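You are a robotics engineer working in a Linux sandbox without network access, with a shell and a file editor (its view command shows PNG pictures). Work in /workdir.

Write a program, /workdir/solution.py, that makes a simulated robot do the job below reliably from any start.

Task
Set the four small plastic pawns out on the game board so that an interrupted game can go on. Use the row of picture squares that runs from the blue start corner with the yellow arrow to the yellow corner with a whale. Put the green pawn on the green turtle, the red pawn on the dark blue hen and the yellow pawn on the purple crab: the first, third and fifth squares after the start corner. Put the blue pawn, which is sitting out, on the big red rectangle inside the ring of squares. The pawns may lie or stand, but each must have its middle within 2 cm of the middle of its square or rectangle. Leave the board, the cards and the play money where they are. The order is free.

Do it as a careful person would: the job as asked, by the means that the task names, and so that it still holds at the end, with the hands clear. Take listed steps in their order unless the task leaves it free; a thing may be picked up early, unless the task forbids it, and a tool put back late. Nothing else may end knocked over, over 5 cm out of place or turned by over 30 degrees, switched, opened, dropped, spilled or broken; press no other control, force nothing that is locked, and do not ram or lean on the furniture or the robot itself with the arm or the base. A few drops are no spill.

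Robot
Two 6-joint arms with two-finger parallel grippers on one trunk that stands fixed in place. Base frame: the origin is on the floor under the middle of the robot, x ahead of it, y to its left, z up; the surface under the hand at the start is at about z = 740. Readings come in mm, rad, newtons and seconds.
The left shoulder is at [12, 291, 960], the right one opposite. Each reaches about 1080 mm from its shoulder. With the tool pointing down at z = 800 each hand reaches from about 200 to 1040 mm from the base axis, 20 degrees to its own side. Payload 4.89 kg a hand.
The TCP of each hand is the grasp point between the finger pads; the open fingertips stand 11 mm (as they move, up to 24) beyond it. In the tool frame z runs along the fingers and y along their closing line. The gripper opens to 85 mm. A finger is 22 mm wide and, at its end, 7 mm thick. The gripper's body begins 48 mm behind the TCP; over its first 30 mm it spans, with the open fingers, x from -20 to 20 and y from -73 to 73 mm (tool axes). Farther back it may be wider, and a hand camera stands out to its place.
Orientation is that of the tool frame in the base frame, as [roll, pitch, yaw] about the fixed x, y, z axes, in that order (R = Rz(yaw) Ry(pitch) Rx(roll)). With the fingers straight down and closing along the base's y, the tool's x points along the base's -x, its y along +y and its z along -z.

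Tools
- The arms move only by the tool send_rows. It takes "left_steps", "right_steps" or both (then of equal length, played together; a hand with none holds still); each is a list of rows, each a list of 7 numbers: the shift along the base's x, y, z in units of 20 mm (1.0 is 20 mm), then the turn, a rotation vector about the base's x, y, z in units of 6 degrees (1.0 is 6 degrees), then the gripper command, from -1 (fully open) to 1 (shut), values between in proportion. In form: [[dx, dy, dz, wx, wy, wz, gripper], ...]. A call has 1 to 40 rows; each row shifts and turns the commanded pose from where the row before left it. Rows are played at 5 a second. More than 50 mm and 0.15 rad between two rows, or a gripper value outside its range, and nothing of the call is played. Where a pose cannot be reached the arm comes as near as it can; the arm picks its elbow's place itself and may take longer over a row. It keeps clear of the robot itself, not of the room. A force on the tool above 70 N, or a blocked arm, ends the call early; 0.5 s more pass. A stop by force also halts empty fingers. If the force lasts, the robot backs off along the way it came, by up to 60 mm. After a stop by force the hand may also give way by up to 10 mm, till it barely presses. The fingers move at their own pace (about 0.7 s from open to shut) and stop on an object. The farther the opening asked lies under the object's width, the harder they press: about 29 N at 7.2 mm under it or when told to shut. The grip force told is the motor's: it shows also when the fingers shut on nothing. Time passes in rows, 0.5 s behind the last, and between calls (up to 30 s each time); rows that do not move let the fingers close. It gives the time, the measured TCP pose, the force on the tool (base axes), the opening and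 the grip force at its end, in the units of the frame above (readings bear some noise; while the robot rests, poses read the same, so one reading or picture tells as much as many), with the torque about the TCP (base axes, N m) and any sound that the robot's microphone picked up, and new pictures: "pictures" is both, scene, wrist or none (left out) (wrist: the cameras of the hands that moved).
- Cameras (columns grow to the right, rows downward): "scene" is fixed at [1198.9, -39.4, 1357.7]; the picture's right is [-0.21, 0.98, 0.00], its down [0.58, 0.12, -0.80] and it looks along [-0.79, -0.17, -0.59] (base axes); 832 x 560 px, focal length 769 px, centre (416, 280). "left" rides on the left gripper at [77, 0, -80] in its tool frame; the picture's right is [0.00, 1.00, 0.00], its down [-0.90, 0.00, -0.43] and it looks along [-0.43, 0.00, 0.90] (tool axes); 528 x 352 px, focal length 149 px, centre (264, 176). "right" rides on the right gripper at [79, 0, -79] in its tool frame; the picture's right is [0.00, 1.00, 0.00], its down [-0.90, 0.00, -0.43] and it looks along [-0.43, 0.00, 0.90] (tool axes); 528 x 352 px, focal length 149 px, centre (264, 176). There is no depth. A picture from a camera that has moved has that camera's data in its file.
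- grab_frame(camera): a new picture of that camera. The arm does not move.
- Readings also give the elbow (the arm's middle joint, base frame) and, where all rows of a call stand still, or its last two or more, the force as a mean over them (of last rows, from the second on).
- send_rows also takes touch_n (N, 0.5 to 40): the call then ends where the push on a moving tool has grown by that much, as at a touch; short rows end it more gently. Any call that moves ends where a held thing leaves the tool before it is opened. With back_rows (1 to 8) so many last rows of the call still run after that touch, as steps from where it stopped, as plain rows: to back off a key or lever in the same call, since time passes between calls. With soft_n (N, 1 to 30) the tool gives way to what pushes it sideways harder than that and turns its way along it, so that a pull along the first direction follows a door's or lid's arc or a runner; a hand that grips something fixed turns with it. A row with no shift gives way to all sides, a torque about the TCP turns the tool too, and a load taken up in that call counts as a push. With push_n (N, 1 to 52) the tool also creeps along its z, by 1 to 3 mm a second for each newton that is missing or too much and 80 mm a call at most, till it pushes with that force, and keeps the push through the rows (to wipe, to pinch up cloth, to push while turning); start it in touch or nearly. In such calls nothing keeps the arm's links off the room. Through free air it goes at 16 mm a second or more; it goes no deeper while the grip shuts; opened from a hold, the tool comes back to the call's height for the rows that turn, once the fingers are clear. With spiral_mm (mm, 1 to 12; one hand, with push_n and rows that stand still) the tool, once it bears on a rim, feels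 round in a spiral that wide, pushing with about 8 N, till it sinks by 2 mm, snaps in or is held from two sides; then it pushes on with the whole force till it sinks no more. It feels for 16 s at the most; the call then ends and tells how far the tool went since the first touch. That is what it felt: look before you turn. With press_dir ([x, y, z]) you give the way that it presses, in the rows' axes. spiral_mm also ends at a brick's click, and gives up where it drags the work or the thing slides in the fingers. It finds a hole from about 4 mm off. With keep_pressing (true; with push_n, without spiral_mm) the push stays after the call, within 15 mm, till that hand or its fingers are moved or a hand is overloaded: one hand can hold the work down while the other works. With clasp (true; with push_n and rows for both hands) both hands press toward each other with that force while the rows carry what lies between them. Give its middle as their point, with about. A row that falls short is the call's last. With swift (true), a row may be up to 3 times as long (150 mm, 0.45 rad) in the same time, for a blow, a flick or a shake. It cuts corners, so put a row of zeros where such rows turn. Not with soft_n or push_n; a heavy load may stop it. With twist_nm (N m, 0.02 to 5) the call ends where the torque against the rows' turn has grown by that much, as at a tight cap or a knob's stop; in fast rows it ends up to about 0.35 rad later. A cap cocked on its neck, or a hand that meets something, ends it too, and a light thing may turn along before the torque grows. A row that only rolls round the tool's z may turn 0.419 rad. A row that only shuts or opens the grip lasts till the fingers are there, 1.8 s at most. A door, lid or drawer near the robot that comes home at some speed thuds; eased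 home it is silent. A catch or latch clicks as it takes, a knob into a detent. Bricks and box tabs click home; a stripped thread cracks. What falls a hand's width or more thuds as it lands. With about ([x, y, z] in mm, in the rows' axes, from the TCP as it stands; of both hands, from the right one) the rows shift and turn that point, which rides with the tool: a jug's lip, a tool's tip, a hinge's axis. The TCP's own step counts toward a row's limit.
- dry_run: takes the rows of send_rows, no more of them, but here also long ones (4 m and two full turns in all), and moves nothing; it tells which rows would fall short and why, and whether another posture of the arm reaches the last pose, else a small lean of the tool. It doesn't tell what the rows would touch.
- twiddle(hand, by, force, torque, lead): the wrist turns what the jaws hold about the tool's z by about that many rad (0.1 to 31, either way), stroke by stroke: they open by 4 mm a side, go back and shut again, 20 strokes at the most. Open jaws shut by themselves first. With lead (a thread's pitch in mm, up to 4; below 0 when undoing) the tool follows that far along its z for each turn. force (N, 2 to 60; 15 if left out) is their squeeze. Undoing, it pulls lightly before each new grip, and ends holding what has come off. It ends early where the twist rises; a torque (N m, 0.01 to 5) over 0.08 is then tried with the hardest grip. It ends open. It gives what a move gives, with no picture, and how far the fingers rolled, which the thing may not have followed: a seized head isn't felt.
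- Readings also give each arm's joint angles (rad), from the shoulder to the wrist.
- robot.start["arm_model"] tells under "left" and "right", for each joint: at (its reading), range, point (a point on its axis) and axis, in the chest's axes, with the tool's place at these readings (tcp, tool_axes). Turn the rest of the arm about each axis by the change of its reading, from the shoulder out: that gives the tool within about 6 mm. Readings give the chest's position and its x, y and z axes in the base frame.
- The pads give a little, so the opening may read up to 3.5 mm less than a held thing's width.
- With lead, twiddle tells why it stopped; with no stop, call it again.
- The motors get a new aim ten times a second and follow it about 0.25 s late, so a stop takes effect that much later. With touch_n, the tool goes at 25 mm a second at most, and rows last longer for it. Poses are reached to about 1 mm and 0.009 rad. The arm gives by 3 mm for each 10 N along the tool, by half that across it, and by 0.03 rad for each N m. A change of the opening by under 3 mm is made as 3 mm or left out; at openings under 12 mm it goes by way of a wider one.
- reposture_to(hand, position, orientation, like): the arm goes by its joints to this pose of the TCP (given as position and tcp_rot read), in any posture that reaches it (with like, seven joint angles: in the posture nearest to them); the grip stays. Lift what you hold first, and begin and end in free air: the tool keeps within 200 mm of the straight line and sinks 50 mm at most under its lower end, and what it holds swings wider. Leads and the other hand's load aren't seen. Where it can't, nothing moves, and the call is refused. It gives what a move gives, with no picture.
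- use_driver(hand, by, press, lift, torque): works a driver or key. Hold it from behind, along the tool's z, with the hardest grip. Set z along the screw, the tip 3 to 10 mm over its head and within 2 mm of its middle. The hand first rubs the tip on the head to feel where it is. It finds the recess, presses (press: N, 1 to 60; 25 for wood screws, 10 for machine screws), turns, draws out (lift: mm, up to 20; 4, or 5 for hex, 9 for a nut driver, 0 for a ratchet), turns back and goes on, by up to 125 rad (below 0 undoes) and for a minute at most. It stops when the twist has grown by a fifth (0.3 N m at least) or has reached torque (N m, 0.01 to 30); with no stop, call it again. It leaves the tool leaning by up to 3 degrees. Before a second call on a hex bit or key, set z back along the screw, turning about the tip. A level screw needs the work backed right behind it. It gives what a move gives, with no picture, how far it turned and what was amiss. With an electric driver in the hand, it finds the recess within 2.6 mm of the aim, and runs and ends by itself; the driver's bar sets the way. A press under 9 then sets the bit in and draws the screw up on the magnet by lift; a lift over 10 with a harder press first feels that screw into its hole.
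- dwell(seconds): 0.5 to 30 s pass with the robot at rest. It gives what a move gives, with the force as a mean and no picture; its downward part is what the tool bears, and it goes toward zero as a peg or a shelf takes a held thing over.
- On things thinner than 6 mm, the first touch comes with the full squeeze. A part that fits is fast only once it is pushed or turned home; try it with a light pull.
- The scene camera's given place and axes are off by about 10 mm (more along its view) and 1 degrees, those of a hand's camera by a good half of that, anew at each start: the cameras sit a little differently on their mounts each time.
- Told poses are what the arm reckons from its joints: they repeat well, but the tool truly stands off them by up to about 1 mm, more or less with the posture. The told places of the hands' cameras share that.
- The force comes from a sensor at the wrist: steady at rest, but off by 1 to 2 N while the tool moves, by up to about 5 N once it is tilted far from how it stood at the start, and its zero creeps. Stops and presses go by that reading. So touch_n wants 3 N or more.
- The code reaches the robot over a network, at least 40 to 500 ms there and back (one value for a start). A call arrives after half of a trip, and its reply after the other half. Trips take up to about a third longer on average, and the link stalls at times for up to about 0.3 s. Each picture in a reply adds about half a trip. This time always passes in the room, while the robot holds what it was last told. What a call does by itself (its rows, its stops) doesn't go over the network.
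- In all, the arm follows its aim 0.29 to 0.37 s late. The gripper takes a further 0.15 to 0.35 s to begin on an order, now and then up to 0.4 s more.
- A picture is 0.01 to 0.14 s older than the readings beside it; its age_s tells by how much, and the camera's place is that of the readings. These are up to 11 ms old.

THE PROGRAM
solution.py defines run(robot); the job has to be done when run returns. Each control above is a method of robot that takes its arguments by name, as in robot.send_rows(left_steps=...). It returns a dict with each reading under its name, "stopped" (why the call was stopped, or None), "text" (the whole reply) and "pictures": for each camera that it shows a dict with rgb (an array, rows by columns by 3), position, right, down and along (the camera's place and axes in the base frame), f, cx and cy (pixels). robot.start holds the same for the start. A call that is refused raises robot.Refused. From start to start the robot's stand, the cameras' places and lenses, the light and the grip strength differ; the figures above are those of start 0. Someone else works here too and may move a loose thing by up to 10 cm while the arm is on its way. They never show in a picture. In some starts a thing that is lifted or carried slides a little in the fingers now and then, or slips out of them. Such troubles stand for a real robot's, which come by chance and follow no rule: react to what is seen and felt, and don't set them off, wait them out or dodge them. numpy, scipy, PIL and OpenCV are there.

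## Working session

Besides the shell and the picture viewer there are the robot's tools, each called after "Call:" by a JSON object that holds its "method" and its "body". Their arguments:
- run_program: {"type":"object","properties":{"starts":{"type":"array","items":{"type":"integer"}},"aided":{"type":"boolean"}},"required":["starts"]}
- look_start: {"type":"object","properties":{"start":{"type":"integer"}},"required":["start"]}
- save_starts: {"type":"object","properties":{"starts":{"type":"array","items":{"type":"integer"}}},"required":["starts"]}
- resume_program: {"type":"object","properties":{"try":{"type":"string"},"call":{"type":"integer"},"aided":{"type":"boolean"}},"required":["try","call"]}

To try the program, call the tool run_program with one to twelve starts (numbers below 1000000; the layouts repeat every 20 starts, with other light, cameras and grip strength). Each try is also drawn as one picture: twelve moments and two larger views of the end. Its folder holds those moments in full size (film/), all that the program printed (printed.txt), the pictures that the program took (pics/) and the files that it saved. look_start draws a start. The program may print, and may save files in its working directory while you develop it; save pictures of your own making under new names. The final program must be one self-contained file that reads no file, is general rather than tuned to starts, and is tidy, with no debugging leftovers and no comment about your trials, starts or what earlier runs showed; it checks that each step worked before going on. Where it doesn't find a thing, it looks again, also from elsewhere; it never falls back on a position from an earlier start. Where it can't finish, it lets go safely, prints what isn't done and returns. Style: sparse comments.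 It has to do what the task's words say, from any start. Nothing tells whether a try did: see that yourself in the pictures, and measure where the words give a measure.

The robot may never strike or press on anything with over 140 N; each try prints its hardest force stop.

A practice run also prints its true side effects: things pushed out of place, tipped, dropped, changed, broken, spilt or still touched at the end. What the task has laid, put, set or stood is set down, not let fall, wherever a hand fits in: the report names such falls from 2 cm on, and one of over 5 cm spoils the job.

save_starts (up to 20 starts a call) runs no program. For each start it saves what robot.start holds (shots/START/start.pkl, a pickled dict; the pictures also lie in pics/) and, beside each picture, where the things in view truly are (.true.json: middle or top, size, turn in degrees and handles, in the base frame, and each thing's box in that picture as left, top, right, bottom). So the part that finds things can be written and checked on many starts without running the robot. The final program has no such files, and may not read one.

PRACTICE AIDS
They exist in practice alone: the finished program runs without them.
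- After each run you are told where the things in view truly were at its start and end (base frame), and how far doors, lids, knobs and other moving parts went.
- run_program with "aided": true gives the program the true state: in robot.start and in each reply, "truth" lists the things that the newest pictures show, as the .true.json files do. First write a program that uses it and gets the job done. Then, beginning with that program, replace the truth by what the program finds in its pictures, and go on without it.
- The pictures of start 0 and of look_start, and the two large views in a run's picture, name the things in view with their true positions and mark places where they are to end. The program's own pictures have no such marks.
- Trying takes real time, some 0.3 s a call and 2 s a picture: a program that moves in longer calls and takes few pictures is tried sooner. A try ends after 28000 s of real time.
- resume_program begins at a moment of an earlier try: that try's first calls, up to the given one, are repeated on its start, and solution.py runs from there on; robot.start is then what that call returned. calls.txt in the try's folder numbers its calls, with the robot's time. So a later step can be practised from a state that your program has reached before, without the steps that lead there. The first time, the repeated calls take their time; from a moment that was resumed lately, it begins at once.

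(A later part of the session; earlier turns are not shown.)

Call:
{"method": "run_program", "body": {"starts": [135,236,337,438,539,640]}}

```text
start 135: the program ran to its end; ended at 195 s after 91 calls; force stops 0; side effects: none; picture: runs/015_start135/film.png
truly, at the start (base frame, mm): green pawn middle [755.0, -372.0, 745.0], turned -90.0 degrees; turtle square top [545.0, -127.0, 741.0], turned -90.0 degrees; red pawn middle [630.0, -257.0, 745.0], turned -90.0 degrees; dark blue hen square top [545.0, -46.0, 741.0], turned -90.0 degrees; yellow pawn middle [805.0, -272.0, 745.0], turned -90.0 degrees; purple crab square top [545.0, 38.0, 741.0], turned -90.0 degrees; blue pawn middle [685.0, -312.0, 745.0], turned -90.0 degrees; red card field top [659.0, -75.0, 741.0], turned -90.0 degrees; yellow house token middle [489.0, -496.0, 746.0], turned -116.0 degrees; red house token middle [493.0, -497.0, 744.0], turned -38.0 degrees; red house token middle [502.0, -505.0, 741.0], turned -110.0 degrees; purple house token middle [506.0, -500.0, 740.0], turned -43.0 degrees; yellow house token middle [483.0, -491.0, 741.0], turned -146.0 degrees; red house token middle [486.0, -510.0, 740.0], turned 148.0 degrees; green house token middle [485.0, -487.0, 740.0], turned -135.0 degrees; die middle [454.0, -526.0, 746.0], turned -122.0 degrees
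truly, at the end (base frame, mm): green pawn middle [544.0, -126.0, 746.0], turned -85.0 degrees; turtle square top [545.0, -127.0, 741.0], turned -90.0 degrees; red pawn middle [545.0, -46.0, 746.0], turned 22.0 degrees; dark blue hen square top [545.0, -46.0, 741.0], turned -90.0 degrees; yellow pawn middle [544.0, 38.0, 746.0], turned -90.0 degrees; purple crab square top [545.0, 38.0, 741.0], turned -90.0 degrees; blue pawn middle [658.0, -75.0, 746.0], turned -79.0 degrees; red card field top [659.0, -75.0, 741.0], turned -90.0 degrees; game board middle [671.0, -1.0, 741.0], its own corners [[511.0, 200.0, 740.0], [511.0, -201.0, 743.0], [830.0, -201.0, 746.0], [830.0, 199.0, 749.0]], 100% lying open; crumb middle [870.0, -67.0, 741.0], turned -90.0 degrees; blue-backed brown snail card middle [457.0, -56.0, 744.0], its own corners [[417.0, -41.0, 744.0], [430.0, -89.0, 744.0], [498.0, -71.0, 744.0], [485.0, -23.0, 744.0]], 100% lying open; blue-backed golden pheasant card middle [457.0, -53.0, 745.0], its own corners [[419.0, -33.0, 745.0], [426.0, -83.0, 745.0], [495.0, -73.0, 745.0], [488.0, -23.0, 745.0]], 100% lying open; blue-backed green carp card middle [457.0, -48.0, 745.0], its own corners [[421.0, -25.0, 745.0], [424.0, -75.0, 745.0], [494.0, -71.0, 745.0], [491.0, -21.0, 745.0]], 100% lying open; blue-backed grey heron card middle [457.0, -44.0, 744.0], its own corners [[426.0, -14.0, 744.0], [419.0, -64.0, 744.0], [489.0, -74.0, 744.0], [496.0, -24.0, 744.0]], 100% lying open; blue-backed golden carp card middle [454.0, -52.0, 746.0], its own corners [[416.0, -34.0, 746.0], [424.0, -83.0, 746.0], [493.0, -71.0, 746.0], [485.0, -21.0, 746.0]], 100% lying open; blue-backed green snail card middle [455.0, -42.0, 742.0], its own corners [[422.0, -15.0, 742.0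], [419.0, -65.0, 742.0], [489.0, -69.0, 742.0], [492.0, -20.0, 742.0]], 100% lying open
yellow pawn: 0.8 mm from the middle of its place
red pawn, trying again: it is no longer under the hand
red pawn: 1.5 mm from the middle of its place
green pawn: 0.8 mm from the middle of its place
blue pawn: 0.2 mm from the middle of its place
yellow pawn: 1.0 mm from the middle of its place
red pawn: 1.4 mm from the middle of its place
green pawn: 1.0 mm from the middle of its place
blue pawn: 0.5 mm from the middle of its place
All four pawns are in place.

start 236: the program ran to its end; ended at 148 s after 81 calls; force stops 0; side effects: none; picture: runs/015_start236/film.png
truly, at the start (base frame, mm): green pawn middle [755.0, -372.0, 745.0], turned -90.0 degrees; turtle square top [545.0, -126.0, 741.0], turned -90.0 degrees; red pawn middle [630.0, -257.0, 745.0], turned -90.0 degrees; dark blue hen square top [545.0, -46.0, 741.0], turned -90.0 degrees; yellow pawn middle [805.0, -272.0, 745.0], turned -90.0 degrees; purple crab square top [545.0, 39.0, 741.0], turned -90.0 degrees; blue pawn middle [685.0, -312.0, 745.0], turned -90.0 degrees; red card field top [659.0, -74.0, 741.0], turned -90.0 degrees; rule leaflet middle [582.0, -463.0, 740.0], its own corners [[639.0, -509.0, 740.0], [640.0, -498.0, 741.0], [522.0, -493.0, 741.0], [521.0, -504.0, 741.0]], 56% lying open; crumpled napkin middle [713.0, -493.0, 755.0]; blue play note middle [525.0, -280.0, 742.0], its own corners [[485.0, -282.0, 742.0], [551.0, -311.0, 744.0], [565.0, -278.0, 742.0], [499.0, -249.0, 745.0]], 100% lying open; purple house token middle [506.0, -500.0, 740.0], turned -43.0 degrees; yellow house token middle [489.0, -496.0, 746.0], turned -116.0 degrees; red house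 token middle [493.0, -497.0, 744.0], turned -38.0 degrees; red house token middle [502.0, -505.0, 741.0], turned -110.0 degrees; green house token middle [485.0, -487.0, 740.0], turned -135.0 degrees
truly, at the end (base frame, mm): green pawn middle [544.0, -126.0, 746.0], turned -93.0 degrees; turtle square top [545.0, -126.0, 741.0], turned -90.0 degrees; red pawn middle [545.0, -47.0, 746.0], turned -86.0 degrees; dark blue hen square top [545.0, -46.0, 741.0], turned -90.0 degrees; yellow pawn middle [544.0, 37.0, 746.0], turned -90.0 degrees; purple crab square top [545.0, 39.0, 741.0], turned -90.0 degrees; blue pawn middle [658.0, -75.0, 746.0], turned -76.0 degrees; red card field top [659.0, -74.0, 741.0], turned -90.0 degrees; game board middle [671.0, -1.0, 741.0], its own corners [[511.0, 200.0, 740.0], [511.0, -201.0, 743.0], [830.0, -201.0, 746.0], [830.0, 200.0, 749.0]], 100% lying open; blue-backed brown snail card middle [458.0, -56.0, 744.0], its own corners [[417.0, -41.0, 744.0], [430.0, -89.0, 744.0], [498.0, -71.0, 744.0], [485.0, -23.0, 744.0]], 100% lying open; blue-backed golden pheasant card middle [457.0, -53.0, 745.0], its own corners [[419.0, -33.0, 745.0], [426.0, -83.0, 745.0], [495.0, -73.0, 745.0], [488.0, -23.0, 745.0]], 100% lying open; blue-backed green carp card middle [458.0, -48.0, 745.0], its own corners [[421.0, -25.0, 745.0], [424.0, -75.0, 745.0], [494.0, -71.0, 745.0], [491.0, -21.0, 745.0]], 100% lying open; blue-backed grey heron card middle [458.0, -44.0, 744.0], its own corners [[426.0, -14.0, 744.0], [419.0, -64.0, 744.0], [489.0, -74.0, 744.0], [496.0, -24.0, 744.0]], 100% lying open; blue-backed golden carp card middle [455.0, -52.0, 746.0], its own corners [[416.0, -33.0, 746.0], [424.0, -83.0, 746.0], [493.0, -71.0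, 746.0], [485.0, -21.0, 746.0]], 100% lying open; blue-backed green snail card middle [456.0, -42.0, 742.0], its own corners [[422.0, -15.0, 742.0], [419.0, -64.0, 742.0], [489.0, -69.0, 742.0], [492.0, -20.0, 742.0]], 100% lying open; blue-backed yellow fish card middle [454.0, -59.0, 742.0], its own corners [[415.0, -39.0, 742.0], [422.0, -89.0, 742.0], [492.0, -79.0, 742.0], [485.0, -29.0, 742.0]], 100% lying open
yellow pawn: 1.9 mm from the middle of its place
red pawn: 1.3 mm from the middle of its place
green pawn: 0.2 mm from the middle of its place
blue pawn: 1.1 mm from the middle of its place
yellow pawn: 1.7 mm from the middle of its place
red pawn: 1.0 mm from the middle of its place
green pawn: 0.7 mm from the middle of its place
blue pawn: 0.8 mm from the middle of its place
All four pawns are in place.

start 337: the program ran to its end; ended at 150 s after 81 calls; force stops 0; side effects: none; picture: runs/015_start337/film.png
truly, at the start (base frame, mm): green pawn middle [755.0, -372.0, 745.0], turned -90.0 degrees; turtle square top [545.0, -126.0, 741.0], turned -90.0 degrees; red pawn middle [630.0, -257.0, 745.0], turned -90.0 degrees; dark blue hen square top [545.0, -46.0, 741.0], turned -90.0 degrees; yellow pawn middle [805.0, -272.0, 745.0], turned -90.0 degrees; purple crab square top [545.0, 39.0, 741.0], turned -90.0 degrees; blue pawn middle [685.0, -312.0, 745.0], turned -90.0 degrees; red card field top [659.0, -74.0, 741.0], turned -90.0 degrees; rule leaflet middle [582.0, -463.0, 740.0], its own corners [[639.0, -509.0, 740.0], [640.0, -498.0, 741.0], [522.0, -493.0, 741.0], [521.0, -504.0, 741.0]], 56% lying open; yellow-backed silver whale card middle [453.0, 53.0, 746.0], its own corners [[417.0, 77.0, 746.0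], [420.0, 27.0, 746.0], [490.0, 30.0, 746.0], [487.0, 80.0, 746.0]], 100% lying open; yellow-backed white egret card middle [453.0, 53.0, 745.0], its own corners [[417.0, 76.0, 745.0], [420.0, 26.0, 745.0], [490.0, 31.0, 745.0], [487.0, 81.0, 745.0]], 100% lying open; crumpled napkin middle [713.0, -493.0, 755.0]; yellow-backed red crane card middle [452.0, 52.0, 745.0], its own corners [[417.0, 76.0, 745.0], [418.0, 26.0, 745.0], [488.0, 29.0, 745.0], [487.0, 79.0, 745.0]], 100% lying open; yellow house token middle [489.0, -496.0, 746.0], turned -116.0 degrees; yellow-backed starfish card middle [456.0, 48.0, 742.0], its own corners [[422.0, 74.0, 742.0], [421.0, 24.0, 742.0], [491.0, 21.0, 742.0], [492.0, 71.0, 742.0]], 100% lying open; yellow-backed speckled hen card middle [451.0, 51.0, 744.0], its own corners [[416.0, 75.0, 744.0], [417.0, 25.0, 744.0], [487.0, 26.0, 744.0], [486.0, 76.0, 744.0]], 100% lying open
truly, at the end (base frame, mm): green pawn middle [544.0, -127.0, 746.0], turned -94.0 degrees; turtle square top [545.0, -126.0, 741.0], turned -90.0 degrees; red pawn middle [545.0, -46.0, 746.0], turned -88.0 degrees; dark blue hen square top [545.0, -46.0, 741.0], turned -90.0 degrees; yellow pawn middle [544.0, 39.0, 746.0], turned -91.0 degrees; purple crab square top [545.0, 39.0, 741.0], turned -90.0 degrees; blue pawn middle [658.0, -75.0, 746.0], turned -75.0 degrees; red card field top [659.0, -74.0, 741.0], turned -90.0 degrees; game board middle [671.0, -1.0, 741.0], its own corners [[511.0, 200.0, 740.0], [511.0, -201.0, 743.0], [830.0, -201.0, 746.0], [830.0, 200.0, 749.0]], 100% lying open; blue-backed brown snail card middle [458.0, -56.0, 744.0], its own corners [[417.0, -41.0, 744.0], [430.0, -89.0, 744.0], [498.0, -71.0, 744.0], [485.0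, -23.0, 744.0]], 100% lying open; blue-backed golden pheasant card middle [457.0, -53.0, 745.0], its own corners [[419.0, -33.0, 745.0], [426.0, -83.0, 745.0], [495.0, -73.0, 745.0], [488.0, -23.0, 745.0]], 100% lying open; blue-backed green carp card middle [458.0, -48.0, 745.0], its own corners [[421.0, -25.0, 745.0], [424.0, -75.0, 745.0], [494.0, -71.0, 745.0], [491.0, -21.0, 745.0]], 100% lying open; blue-backed grey heron card middle [458.0, -44.0, 744.0], its own corners [[426.0, -14.0, 744.0], [419.0, -64.0, 744.0], [489.0, -74.0, 744.0], [496.0, -24.0, 744.0]], 100% lying open; blue-backed golden carp card middle [455.0, -52.0, 746.0], its own corners [[416.0, -33.0, 746.0], [424.0, -83.0, 746.0], [493.0, -71.0, 746.0], [485.0, -21.0, 746.0]], 100% lying open; blue-backed green snail card middle [456.0, -42.0, 742.0], its own corners [[422.0, -15.0, 742.0], [419.0, -64.0, 742.0], [489.0, -69.0, 742.0], [492.0, -20.0, 742.0]], 100% lying open; blue-backed yellow fish card middle [454.0, -59.0, 742.0], its own corners [[415.0, -39.0, 742.0], [422.0, -89.0, 742.0], [492.0, -79.0, 742.0], [485.0, -29.0, 742.0]], 100% lying open
yellow pawn: 0.6 mm from the middle of its place
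red pawn: 0.9 mm from the middle of its place
green pawn: 1.3 mm from the middle of its place
blue pawn: 1.1 mm from the middle of its place
yellow pawn: 0.6 mm from the middle of its place
red pawn: 1.2 mm from the middle of its place
green pawn: 1.0 mm from the middle of its place
blue pawn: 1.5 mm from the middle of its place
All four pawns are in place.

start 438: the program ran to its end; ended at 174 s after 97 calls; force stops 0; side effects: none; picture: runs/015_start438/film.png
truly, at the start (base frame, mm): green pawn middle [755.0, -372.0, 745.0], turned -90.0 degrees; turtle square top [545.0, -126.0, 741.0], turned -90.0 degrees; red pawn middle [630.0, -257.0, 745.0], turned -90.0 degrees; dark blue hen square top [545.0, -46.0, 741.0], turned -90.0 degrees; yellow pawn middle [805.0, -272.0, 745.0], turned -90.0 degrees; purple crab square top [545.0, 39.0, 741.0], turned -90.0 degrees; blue pawn middle [685.0, -312.0, 745.0], turned -90.0 degrees; red card field top [659.0, -74.0, 741.0], turned -90.0 degrees; game bank's top purple play note middle [444.0, -343.0, 742.0], its own corners [[407.0, -359.0, 742.0], [479.0, -363.0, 744.0], [481.0, -327.0, 743.0], [409.0, -323.0, 744.0]], 100% lying open; pink play note middle [444.0, -396.0, 742.0], its own corners [[409.0, -415.0, 743.0], [481.0, -413.0, 743.0], [479.0, -377.0, 743.0], [407.0, -379.0, 742.0]], 100% lying open; game bank's top pink play note middle [443.0, -400.0, 742.0], its own corners [[406.0, -414.0, 744.0], [477.0, -422.0, 743.0], [481.0, -386.0, 743.0], [409.0, -378.0, 743.0]], 100% lying open; purple play note middle [446.0, -340.0, 742.0], its own corners [[407.0, -350.0, 742.0], [477.0, -365.0, 743.0], [485.0, -330.0, 742.0], [415.0, -315.0, 744.0]], 100% lying open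; purple play note middle [443.0, -344.0, 741.0], its own corners [[409.0, -365.0, 742.0], [480.0, -359.0, 742.0], [477.0, -323.0, 741.0], [406.0, -329.0, 742.0]], 100% lying open; pink play note middle [442.0, -402.0, 741.0], its own corners [[403.0, -412.0, 742.0], [473.0, -427.0, 741.0], [481.0, -392.0, 742.0], [411.0, -377.0, 741.0]], 100% lying open; purple play note middle [440.0, -338.0, 740.0], its own corners [[402.0, -352.0, 741.0], [474.0, -360.0, 741.0], [478.0, -324.0, 741.0], [406.0, -316.0, 741.0]], 100% lying open; pink play note middle [436.0, -398.0, 740.0], its own corners [[399.0, -415.0, 742.0], [471.0, -417.0, 740.0], [473.0, -381.0, 741.0], [401.0, -379.0, 741.0]], 100% lying open
truly, at the end (base frame, mm): green pawn middle [546.0, -128.0, 746.0], turned -71.0 degrees; turtle square top [545.0, -126.0, 741.0], turned -90.0 degrees; red pawn middle [544.0, -46.0, 746.0], turned -91.0 degrees; dark blue hen square top [545.0, -46.0, 741.0], turned -90.0 degrees; yellow pawn middle [544.0, 38.0, 746.0], turned -90.0 degrees; purple crab square top [545.0, 39.0, 741.0], turned -90.0 degrees; blue pawn middle [659.0, -74.0, 746.0], turned -70.0 degrees; red card field top [659.0, -74.0, 741.0], turned -90.0 degrees; game board middle [670.0, -1.0, 741.0], its own corners [[511.0, 200.0, 740.0], [511.0, -201.0, 743.0], [830.0, -201.0, 746.0], [830.0, 200.0, 749.0]], 100% lying open; blue-backed brown snail card middle [458.0, -56.0, 744.0], its own corners [[417.0, -41.0, 744.0], [430.0, -89.0, 744.0], [498.0, -71.0, 744.0], [485.0, -23.0, 744.0]], 100% lying open; blue-backed golden pheasant card middle [457.0, -53.0, 745.0], its own corners [[419.0, -33.0, 745.0], [426.0, -83.0, 745.0], [495.0, -73.0, 745.0], [488.0, -23.0, 745.0]], 100% lying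 open; blue-backed green carp card middle [458.0, -48.0, 745.0], its own corners [[421.0, -25.0, 745.0], [424.0, -75.0, 745.0], [494.0, -71.0, 745.0], [491.0, -21.0, 745.0]], 100% lying open; blue-backed grey heron card middle [458.0, -44.0, 744.0], its own corners [[426.0, -14.0, 744.0], [419.0, -64.0, 744.0], [489.0, -74.0, 744.0], [496.0, -24.0, 744.0]], 100% lying open; blue-backed golden carp card middle [455.0, -52.0, 746.0], its own corners [[416.0, -33.0, 746.0], [424.0, -83.0, 746.0], [493.0, -71.0, 746.0], [485.0, -21.0, 746.0]], 100% lying open; blue-backed green snail card middle [456.0, -42.0, 742.0], its own corners [[422.0, -15.0, 742.0], [419.0, -64.0, 742.0], [489.0, -69.0, 742.0], [492.0, -20.0, 742.0]], 100% lying open; blue-backed yellow fish card middle [454.0, -59.0, 742.0], its own corners [[415.0, -39.0, 742.0], [422.0, -89.0, 742.0], [492.0, -79.0, 742.0], [485.0, -29.0, 742.0]], 100% lying open
yellow pawn, trying again: stopped in row 5 (right hand): the held thing left the tool; the commanded pose is now the measured one
yellow pawn: 0.8 mm from the middle of its place
red pawn: 0.2 mm from the middle of its place
green pawn: 1.9 mm from the middle of its place
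blue pawn: 0.8 mm from the middle of its place
yellow pawn: 0.5 mm from the middle of its place
red pawn: 0.5 mm from the middle of its place
green pawn: 1.7 mm from the middle of its place
blue pawn: 0.8 mm from the middle of its place
All four pawns are in place.

start 539: the program ran to its end; ended at 148 s after 81 calls; force stops 0; side effects: none; picture: runs/015_start539/film.png
truly, at the start (base frame, mm): green pawn middle [755.0, -372.0, 745.0], turned -90.0 degrees; turtle square top [545.0, -127.0, 741.0], turned -90.0 degrees; red pawn middle [630.0, -257.0, 745.0], turned -90.0 degrees; dark blue hen square top [545.0, -46.0, 741.0], turned -90.0 degrees; yellow pawn middle [805.0, -272.0, 745.0], turned -90.0 degrees; purple crab square top [545.0, 38.0, 741.0], turned -90.0 degrees; blue pawn middle [685.0, -312.0, 745.0], turned -90.0 degrees; red card field top [659.0, -75.0, 741.0], turned -90.0 degrees; game board middle [671.0, -1.0, 741.0], its own corners [[511.0, 200.0, 740.0], [511.0, -201.0, 743.0], [830.0, -201.0, 746.0], [830.0, 199.0, 749.0]], 100% lying open; yellow house token middle [489.0, -496.0, 746.0], turned -116.0 degrees; green house token middle [490.0, -498.0, 745.0], turned -21.0 degrees; rule leaflet middle [582.0, -463.0, 740.0], its own corners [[639.0, -510.0, 740.0], [639.0, -498.0, 741.0], [522.0, -493.0, 741.0], [521.0, -504.0, 741.0]], 56% lying open; red house token middle [493.0, -497.0, 744.0], turned -38.0 degrees; purple house token middle [506.0, -500.0, 740.0], turned -43.0 degrees; red house token middle [502.0, -505.0, 741.0], turned -110.0 degrees; yellow house token middle [483.0, -491.0, 741.0], turned -146.0 degrees
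truly, at the end (base frame, mm): green pawn middle [544.0, -126.0, 747.0], turned -90.0 degrees; turtle square top [545.0, -127.0, 741.0], turned -90.0 degrees; red pawn middle [544.0, -46.0, 746.0], turned -90.0 degrees; dark blue hen square top [545.0, -46.0, 741.0], turned -90.0 degrees; yellow pawn middle [544.0, 39.0, 747.0], turned -134.0 degrees; purple crab square top [545.0, 38.0, 741.0], turned -90.0 degrees; blue pawn middle [658.0, -75.0, 746.0], turned -91.0 degrees; red card field top [659.0, -75.0, 741.0], turned -90.0 degrees; game board middle [671.0, -1.0, 741.0], its own corners [[511.0, 200.0, 740.0], [511.0, -201.0, 743.0], [830.0, -201.0, 746.0], [830.0, 199.0, 749.0]], 100% lying open; blue-backed brown snail card middle [457.0, -56.0, 744.0], its own corners [[417.0, -41.0, 744.0], [430.0, -89.0, 744.0], [498.0, -71.0, 744.0], [485.0, -23.0, 744.0]], 100% lying open; blue-backed golden pheasant card middle [457.0, -53.0, 745.0], its own corners [[419.0, -33.0, 745.0], [426.0, -83.0, 745.0], [495.0, -73.0, 745.0], [488.0, -23.0, 745.0]], 100% lying open; blue-backed green carp card middle [457.0, -48.0, 745.0], its own corners [[421.0, -25.0, 745.0], [424.0, -75.0, 745.0], [494.0, -71.0, 745.0], [491.0, -21.0, 745.0]], 100% lying open; blue-backed grey heron card middle [457.0, -44.0, 744.0], its own corners [[426.0, -14.0, 744.0], [419.0, -64.0, 744.0], [489.0, -74.0, 744.0], [496.0, -24.0, 744.0]], 100% lying open; blue-backed golden carp card middle [454.0, -52.0, 746.0], its own corners [[416.0, -34.0, 746.0], [424.0, -83.0, 746.0], [493.0, -71.0, 746.0], [485.0, -21.0, 746.0]], 100% lying open; blue-backed red beetle card middle [455.0, -57.0, 743.0], its own corners [[416.0, -40.0, 743.0], [426.0, -89.0, 743.0], [495.0, -74.0, 743.0], [485.0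, -25.0, 743.0]], 100% lying open; blue-backed green snail card middle [455.0, -42.0, 742.0], its own corners [[422.0, -15.0, 742.0], [419.0, -65.0, 742.0], [489.0, -69.0, 742.0], [492.0, -20.0, 742.0]], 100% lying open
yellow pawn: 1.3 mm from the middle of its place
red pawn: 0.4 mm from the middle of its place
green pawn: 1.0 mm from the middle of its place
blue pawn: 0.6 mm from the middle of its place
yellow pawn: 1.0 mm from the middle of its place
red pawn: 0.2 mm from the middle of its place
green pawn: 1.2 mm from the middle of its place
blue pawn: 0.3 mm from the middle of its place
All four pawns are in place.

start 640: the program ran to its end; ended at 177 s after 81 calls; force stops 0; side effects: none; picture: runs/015_start640/film.png
truly, at the start (base frame, mm): green pawn middle [705.0, -372.0, 745.0], turned -90.0 degrees; turtle square top [495.0, -127.0, 741.0], turned -90.0 degrees; red pawn middle [580.0, -257.0, 745.0], turned -90.0 degrees; dark blue hen square top [495.0, -46.0, 741.0], turned -90.0 degrees; yellow pawn middle [755.0, -272.0, 745.0], turned -90.0 degrees; purple crab square top [495.0, 38.0, 741.0], turned -90.0 degrees; blue pawn middle [635.0, -312.0, 745.0], turned -90.0 degrees; red card field top [609.0, -75.0, 741.0], turned -90.0 degrees; game board middle [621.0, -1.0, 741.0], its own corners [[461.0, 200.0, 740.0], [461.0, -201.0, 743.0], [780.0, -201.0, 746.0], [780.0, 199.0, 749.0]], 100% lying open; crumpled napkin middle [663.0, -493.0, 755.0]; rule leaflet middle [532.0, -463.0, 740.0], its own corners [[589.0, -510.0, 740.0], [589.0, -498.0, 741.0], [472.0, -493.0, 741.0], [471.0, -504.0, 741.0]], 56% lying open; purple house token middle [456.0, -500.0, 740.0], turned -43.0 degrees; red house token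 middle [452.0, -505.0, 741.0], turned -110.0 degrees; red house token middle [443.0, -497.0, 744.0], turned -38.0 degrees; yellow house token middle [439.0, -496.0, 746.0], turned -116.0 degrees; green house token middle [435.0, -487.0, 740.0], turned -135.0 degrees
truly, at the end (base frame, mm): green pawn middle [494.0, -127.0, 746.0], turned -96.0 degrees; turtle square top [495.0, -127.0, 741.0], turned -90.0 degrees; red pawn middle [495.0, -47.0, 746.0], turned -89.0 degrees; dark blue hen square top [495.0, -46.0, 741.0], turned -90.0 degrees; yellow pawn middle [495.0, 38.0, 746.0], turned -90.0 degrees; purple crab square top [495.0, 38.0, 741.0], turned -90.0 degrees; blue pawn middle [609.0, -75.0, 746.0], turned -83.0 degrees; red card field top [609.0, -75.0, 741.0], turned -90.0 degrees; game board middle [621.0, -1.0, 741.0], its own corners [[461.0, 200.0, 740.0], [461.0, -201.0, 743.0], [780.0, -201.0, 746.0], [780.0, 199.0, 749.0]], 100% lying open; blue-backed brown snail card middle [407.0, -56.0, 744.0], its own corners [[367.0, -41.0, 744.0], [380.0, -89.0, 744.0], [448.0, -71.0, 744.0], [435.0, -23.0, 744.0]], 100% lying open; blue-backed golden pheasant card middle [407.0, -53.0, 745.0], its own corners [[369.0, -33.0, 745.0], [376.0, -83.0, 745.0], [445.0, -73.0, 745.0], [438.0, -23.0, 745.0]], 100% lying open; blue-backed green carp card middle [407.0, -48.0, 745.0], its own corners [[371.0, -25.0, 745.0], [374.0, -75.0, 745.0], [444.0, -71.0, 745.0], [441.0, -21.0, 745.0]], 100% lying open; blue-backed grey heron card middle [407.0, -44.0, 744.0], its own corners [[376.0, -14.0, 744.0], [369.0, -64.0, 744.0], [439.0, -74.0, 744.0], [446.0, -24.0, 744.0]], 100% lying open; blue-backed golden carp card middle [404.0, -52.0, 746.0], its own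 corners [[366.0, -34.0, 746.0], [374.0, -83.0, 746.0], [443.0, -71.0, 746.0], [435.0, -21.0, 746.0]], 100% lying open; blue-backed green snail card middle [405.0, -42.0, 742.0], its own corners [[372.0, -15.0, 742.0], [369.0, -65.0, 742.0], [439.0, -69.0, 742.0], [442.0, -20.0, 742.0]], 100% lying open; blue-backed yellow fish card middle [403.0, -59.0, 742.0], its own corners [[365.0, -39.0, 742.0], [372.0, -89.0, 742.0], [442.0, -79.0, 742.0], [435.0, -29.0, 742.0]], 100% lying open
yellow pawn: 1.2 mm from the middle of its place
red pawn: 1.2 mm from the middle of its place
green pawn: 0.9 mm from the middle of its place
blue pawn: 0.7 mm from the middle of its place
yellow pawn: 1.5 mm from the middle of its place
red pawn: 0.5 mm from the middle of its place
green pawn: 1.7 mm from the middle of its place
blue pawn: 1.0 mm from the middle of its place
All four pawns are in place.
```

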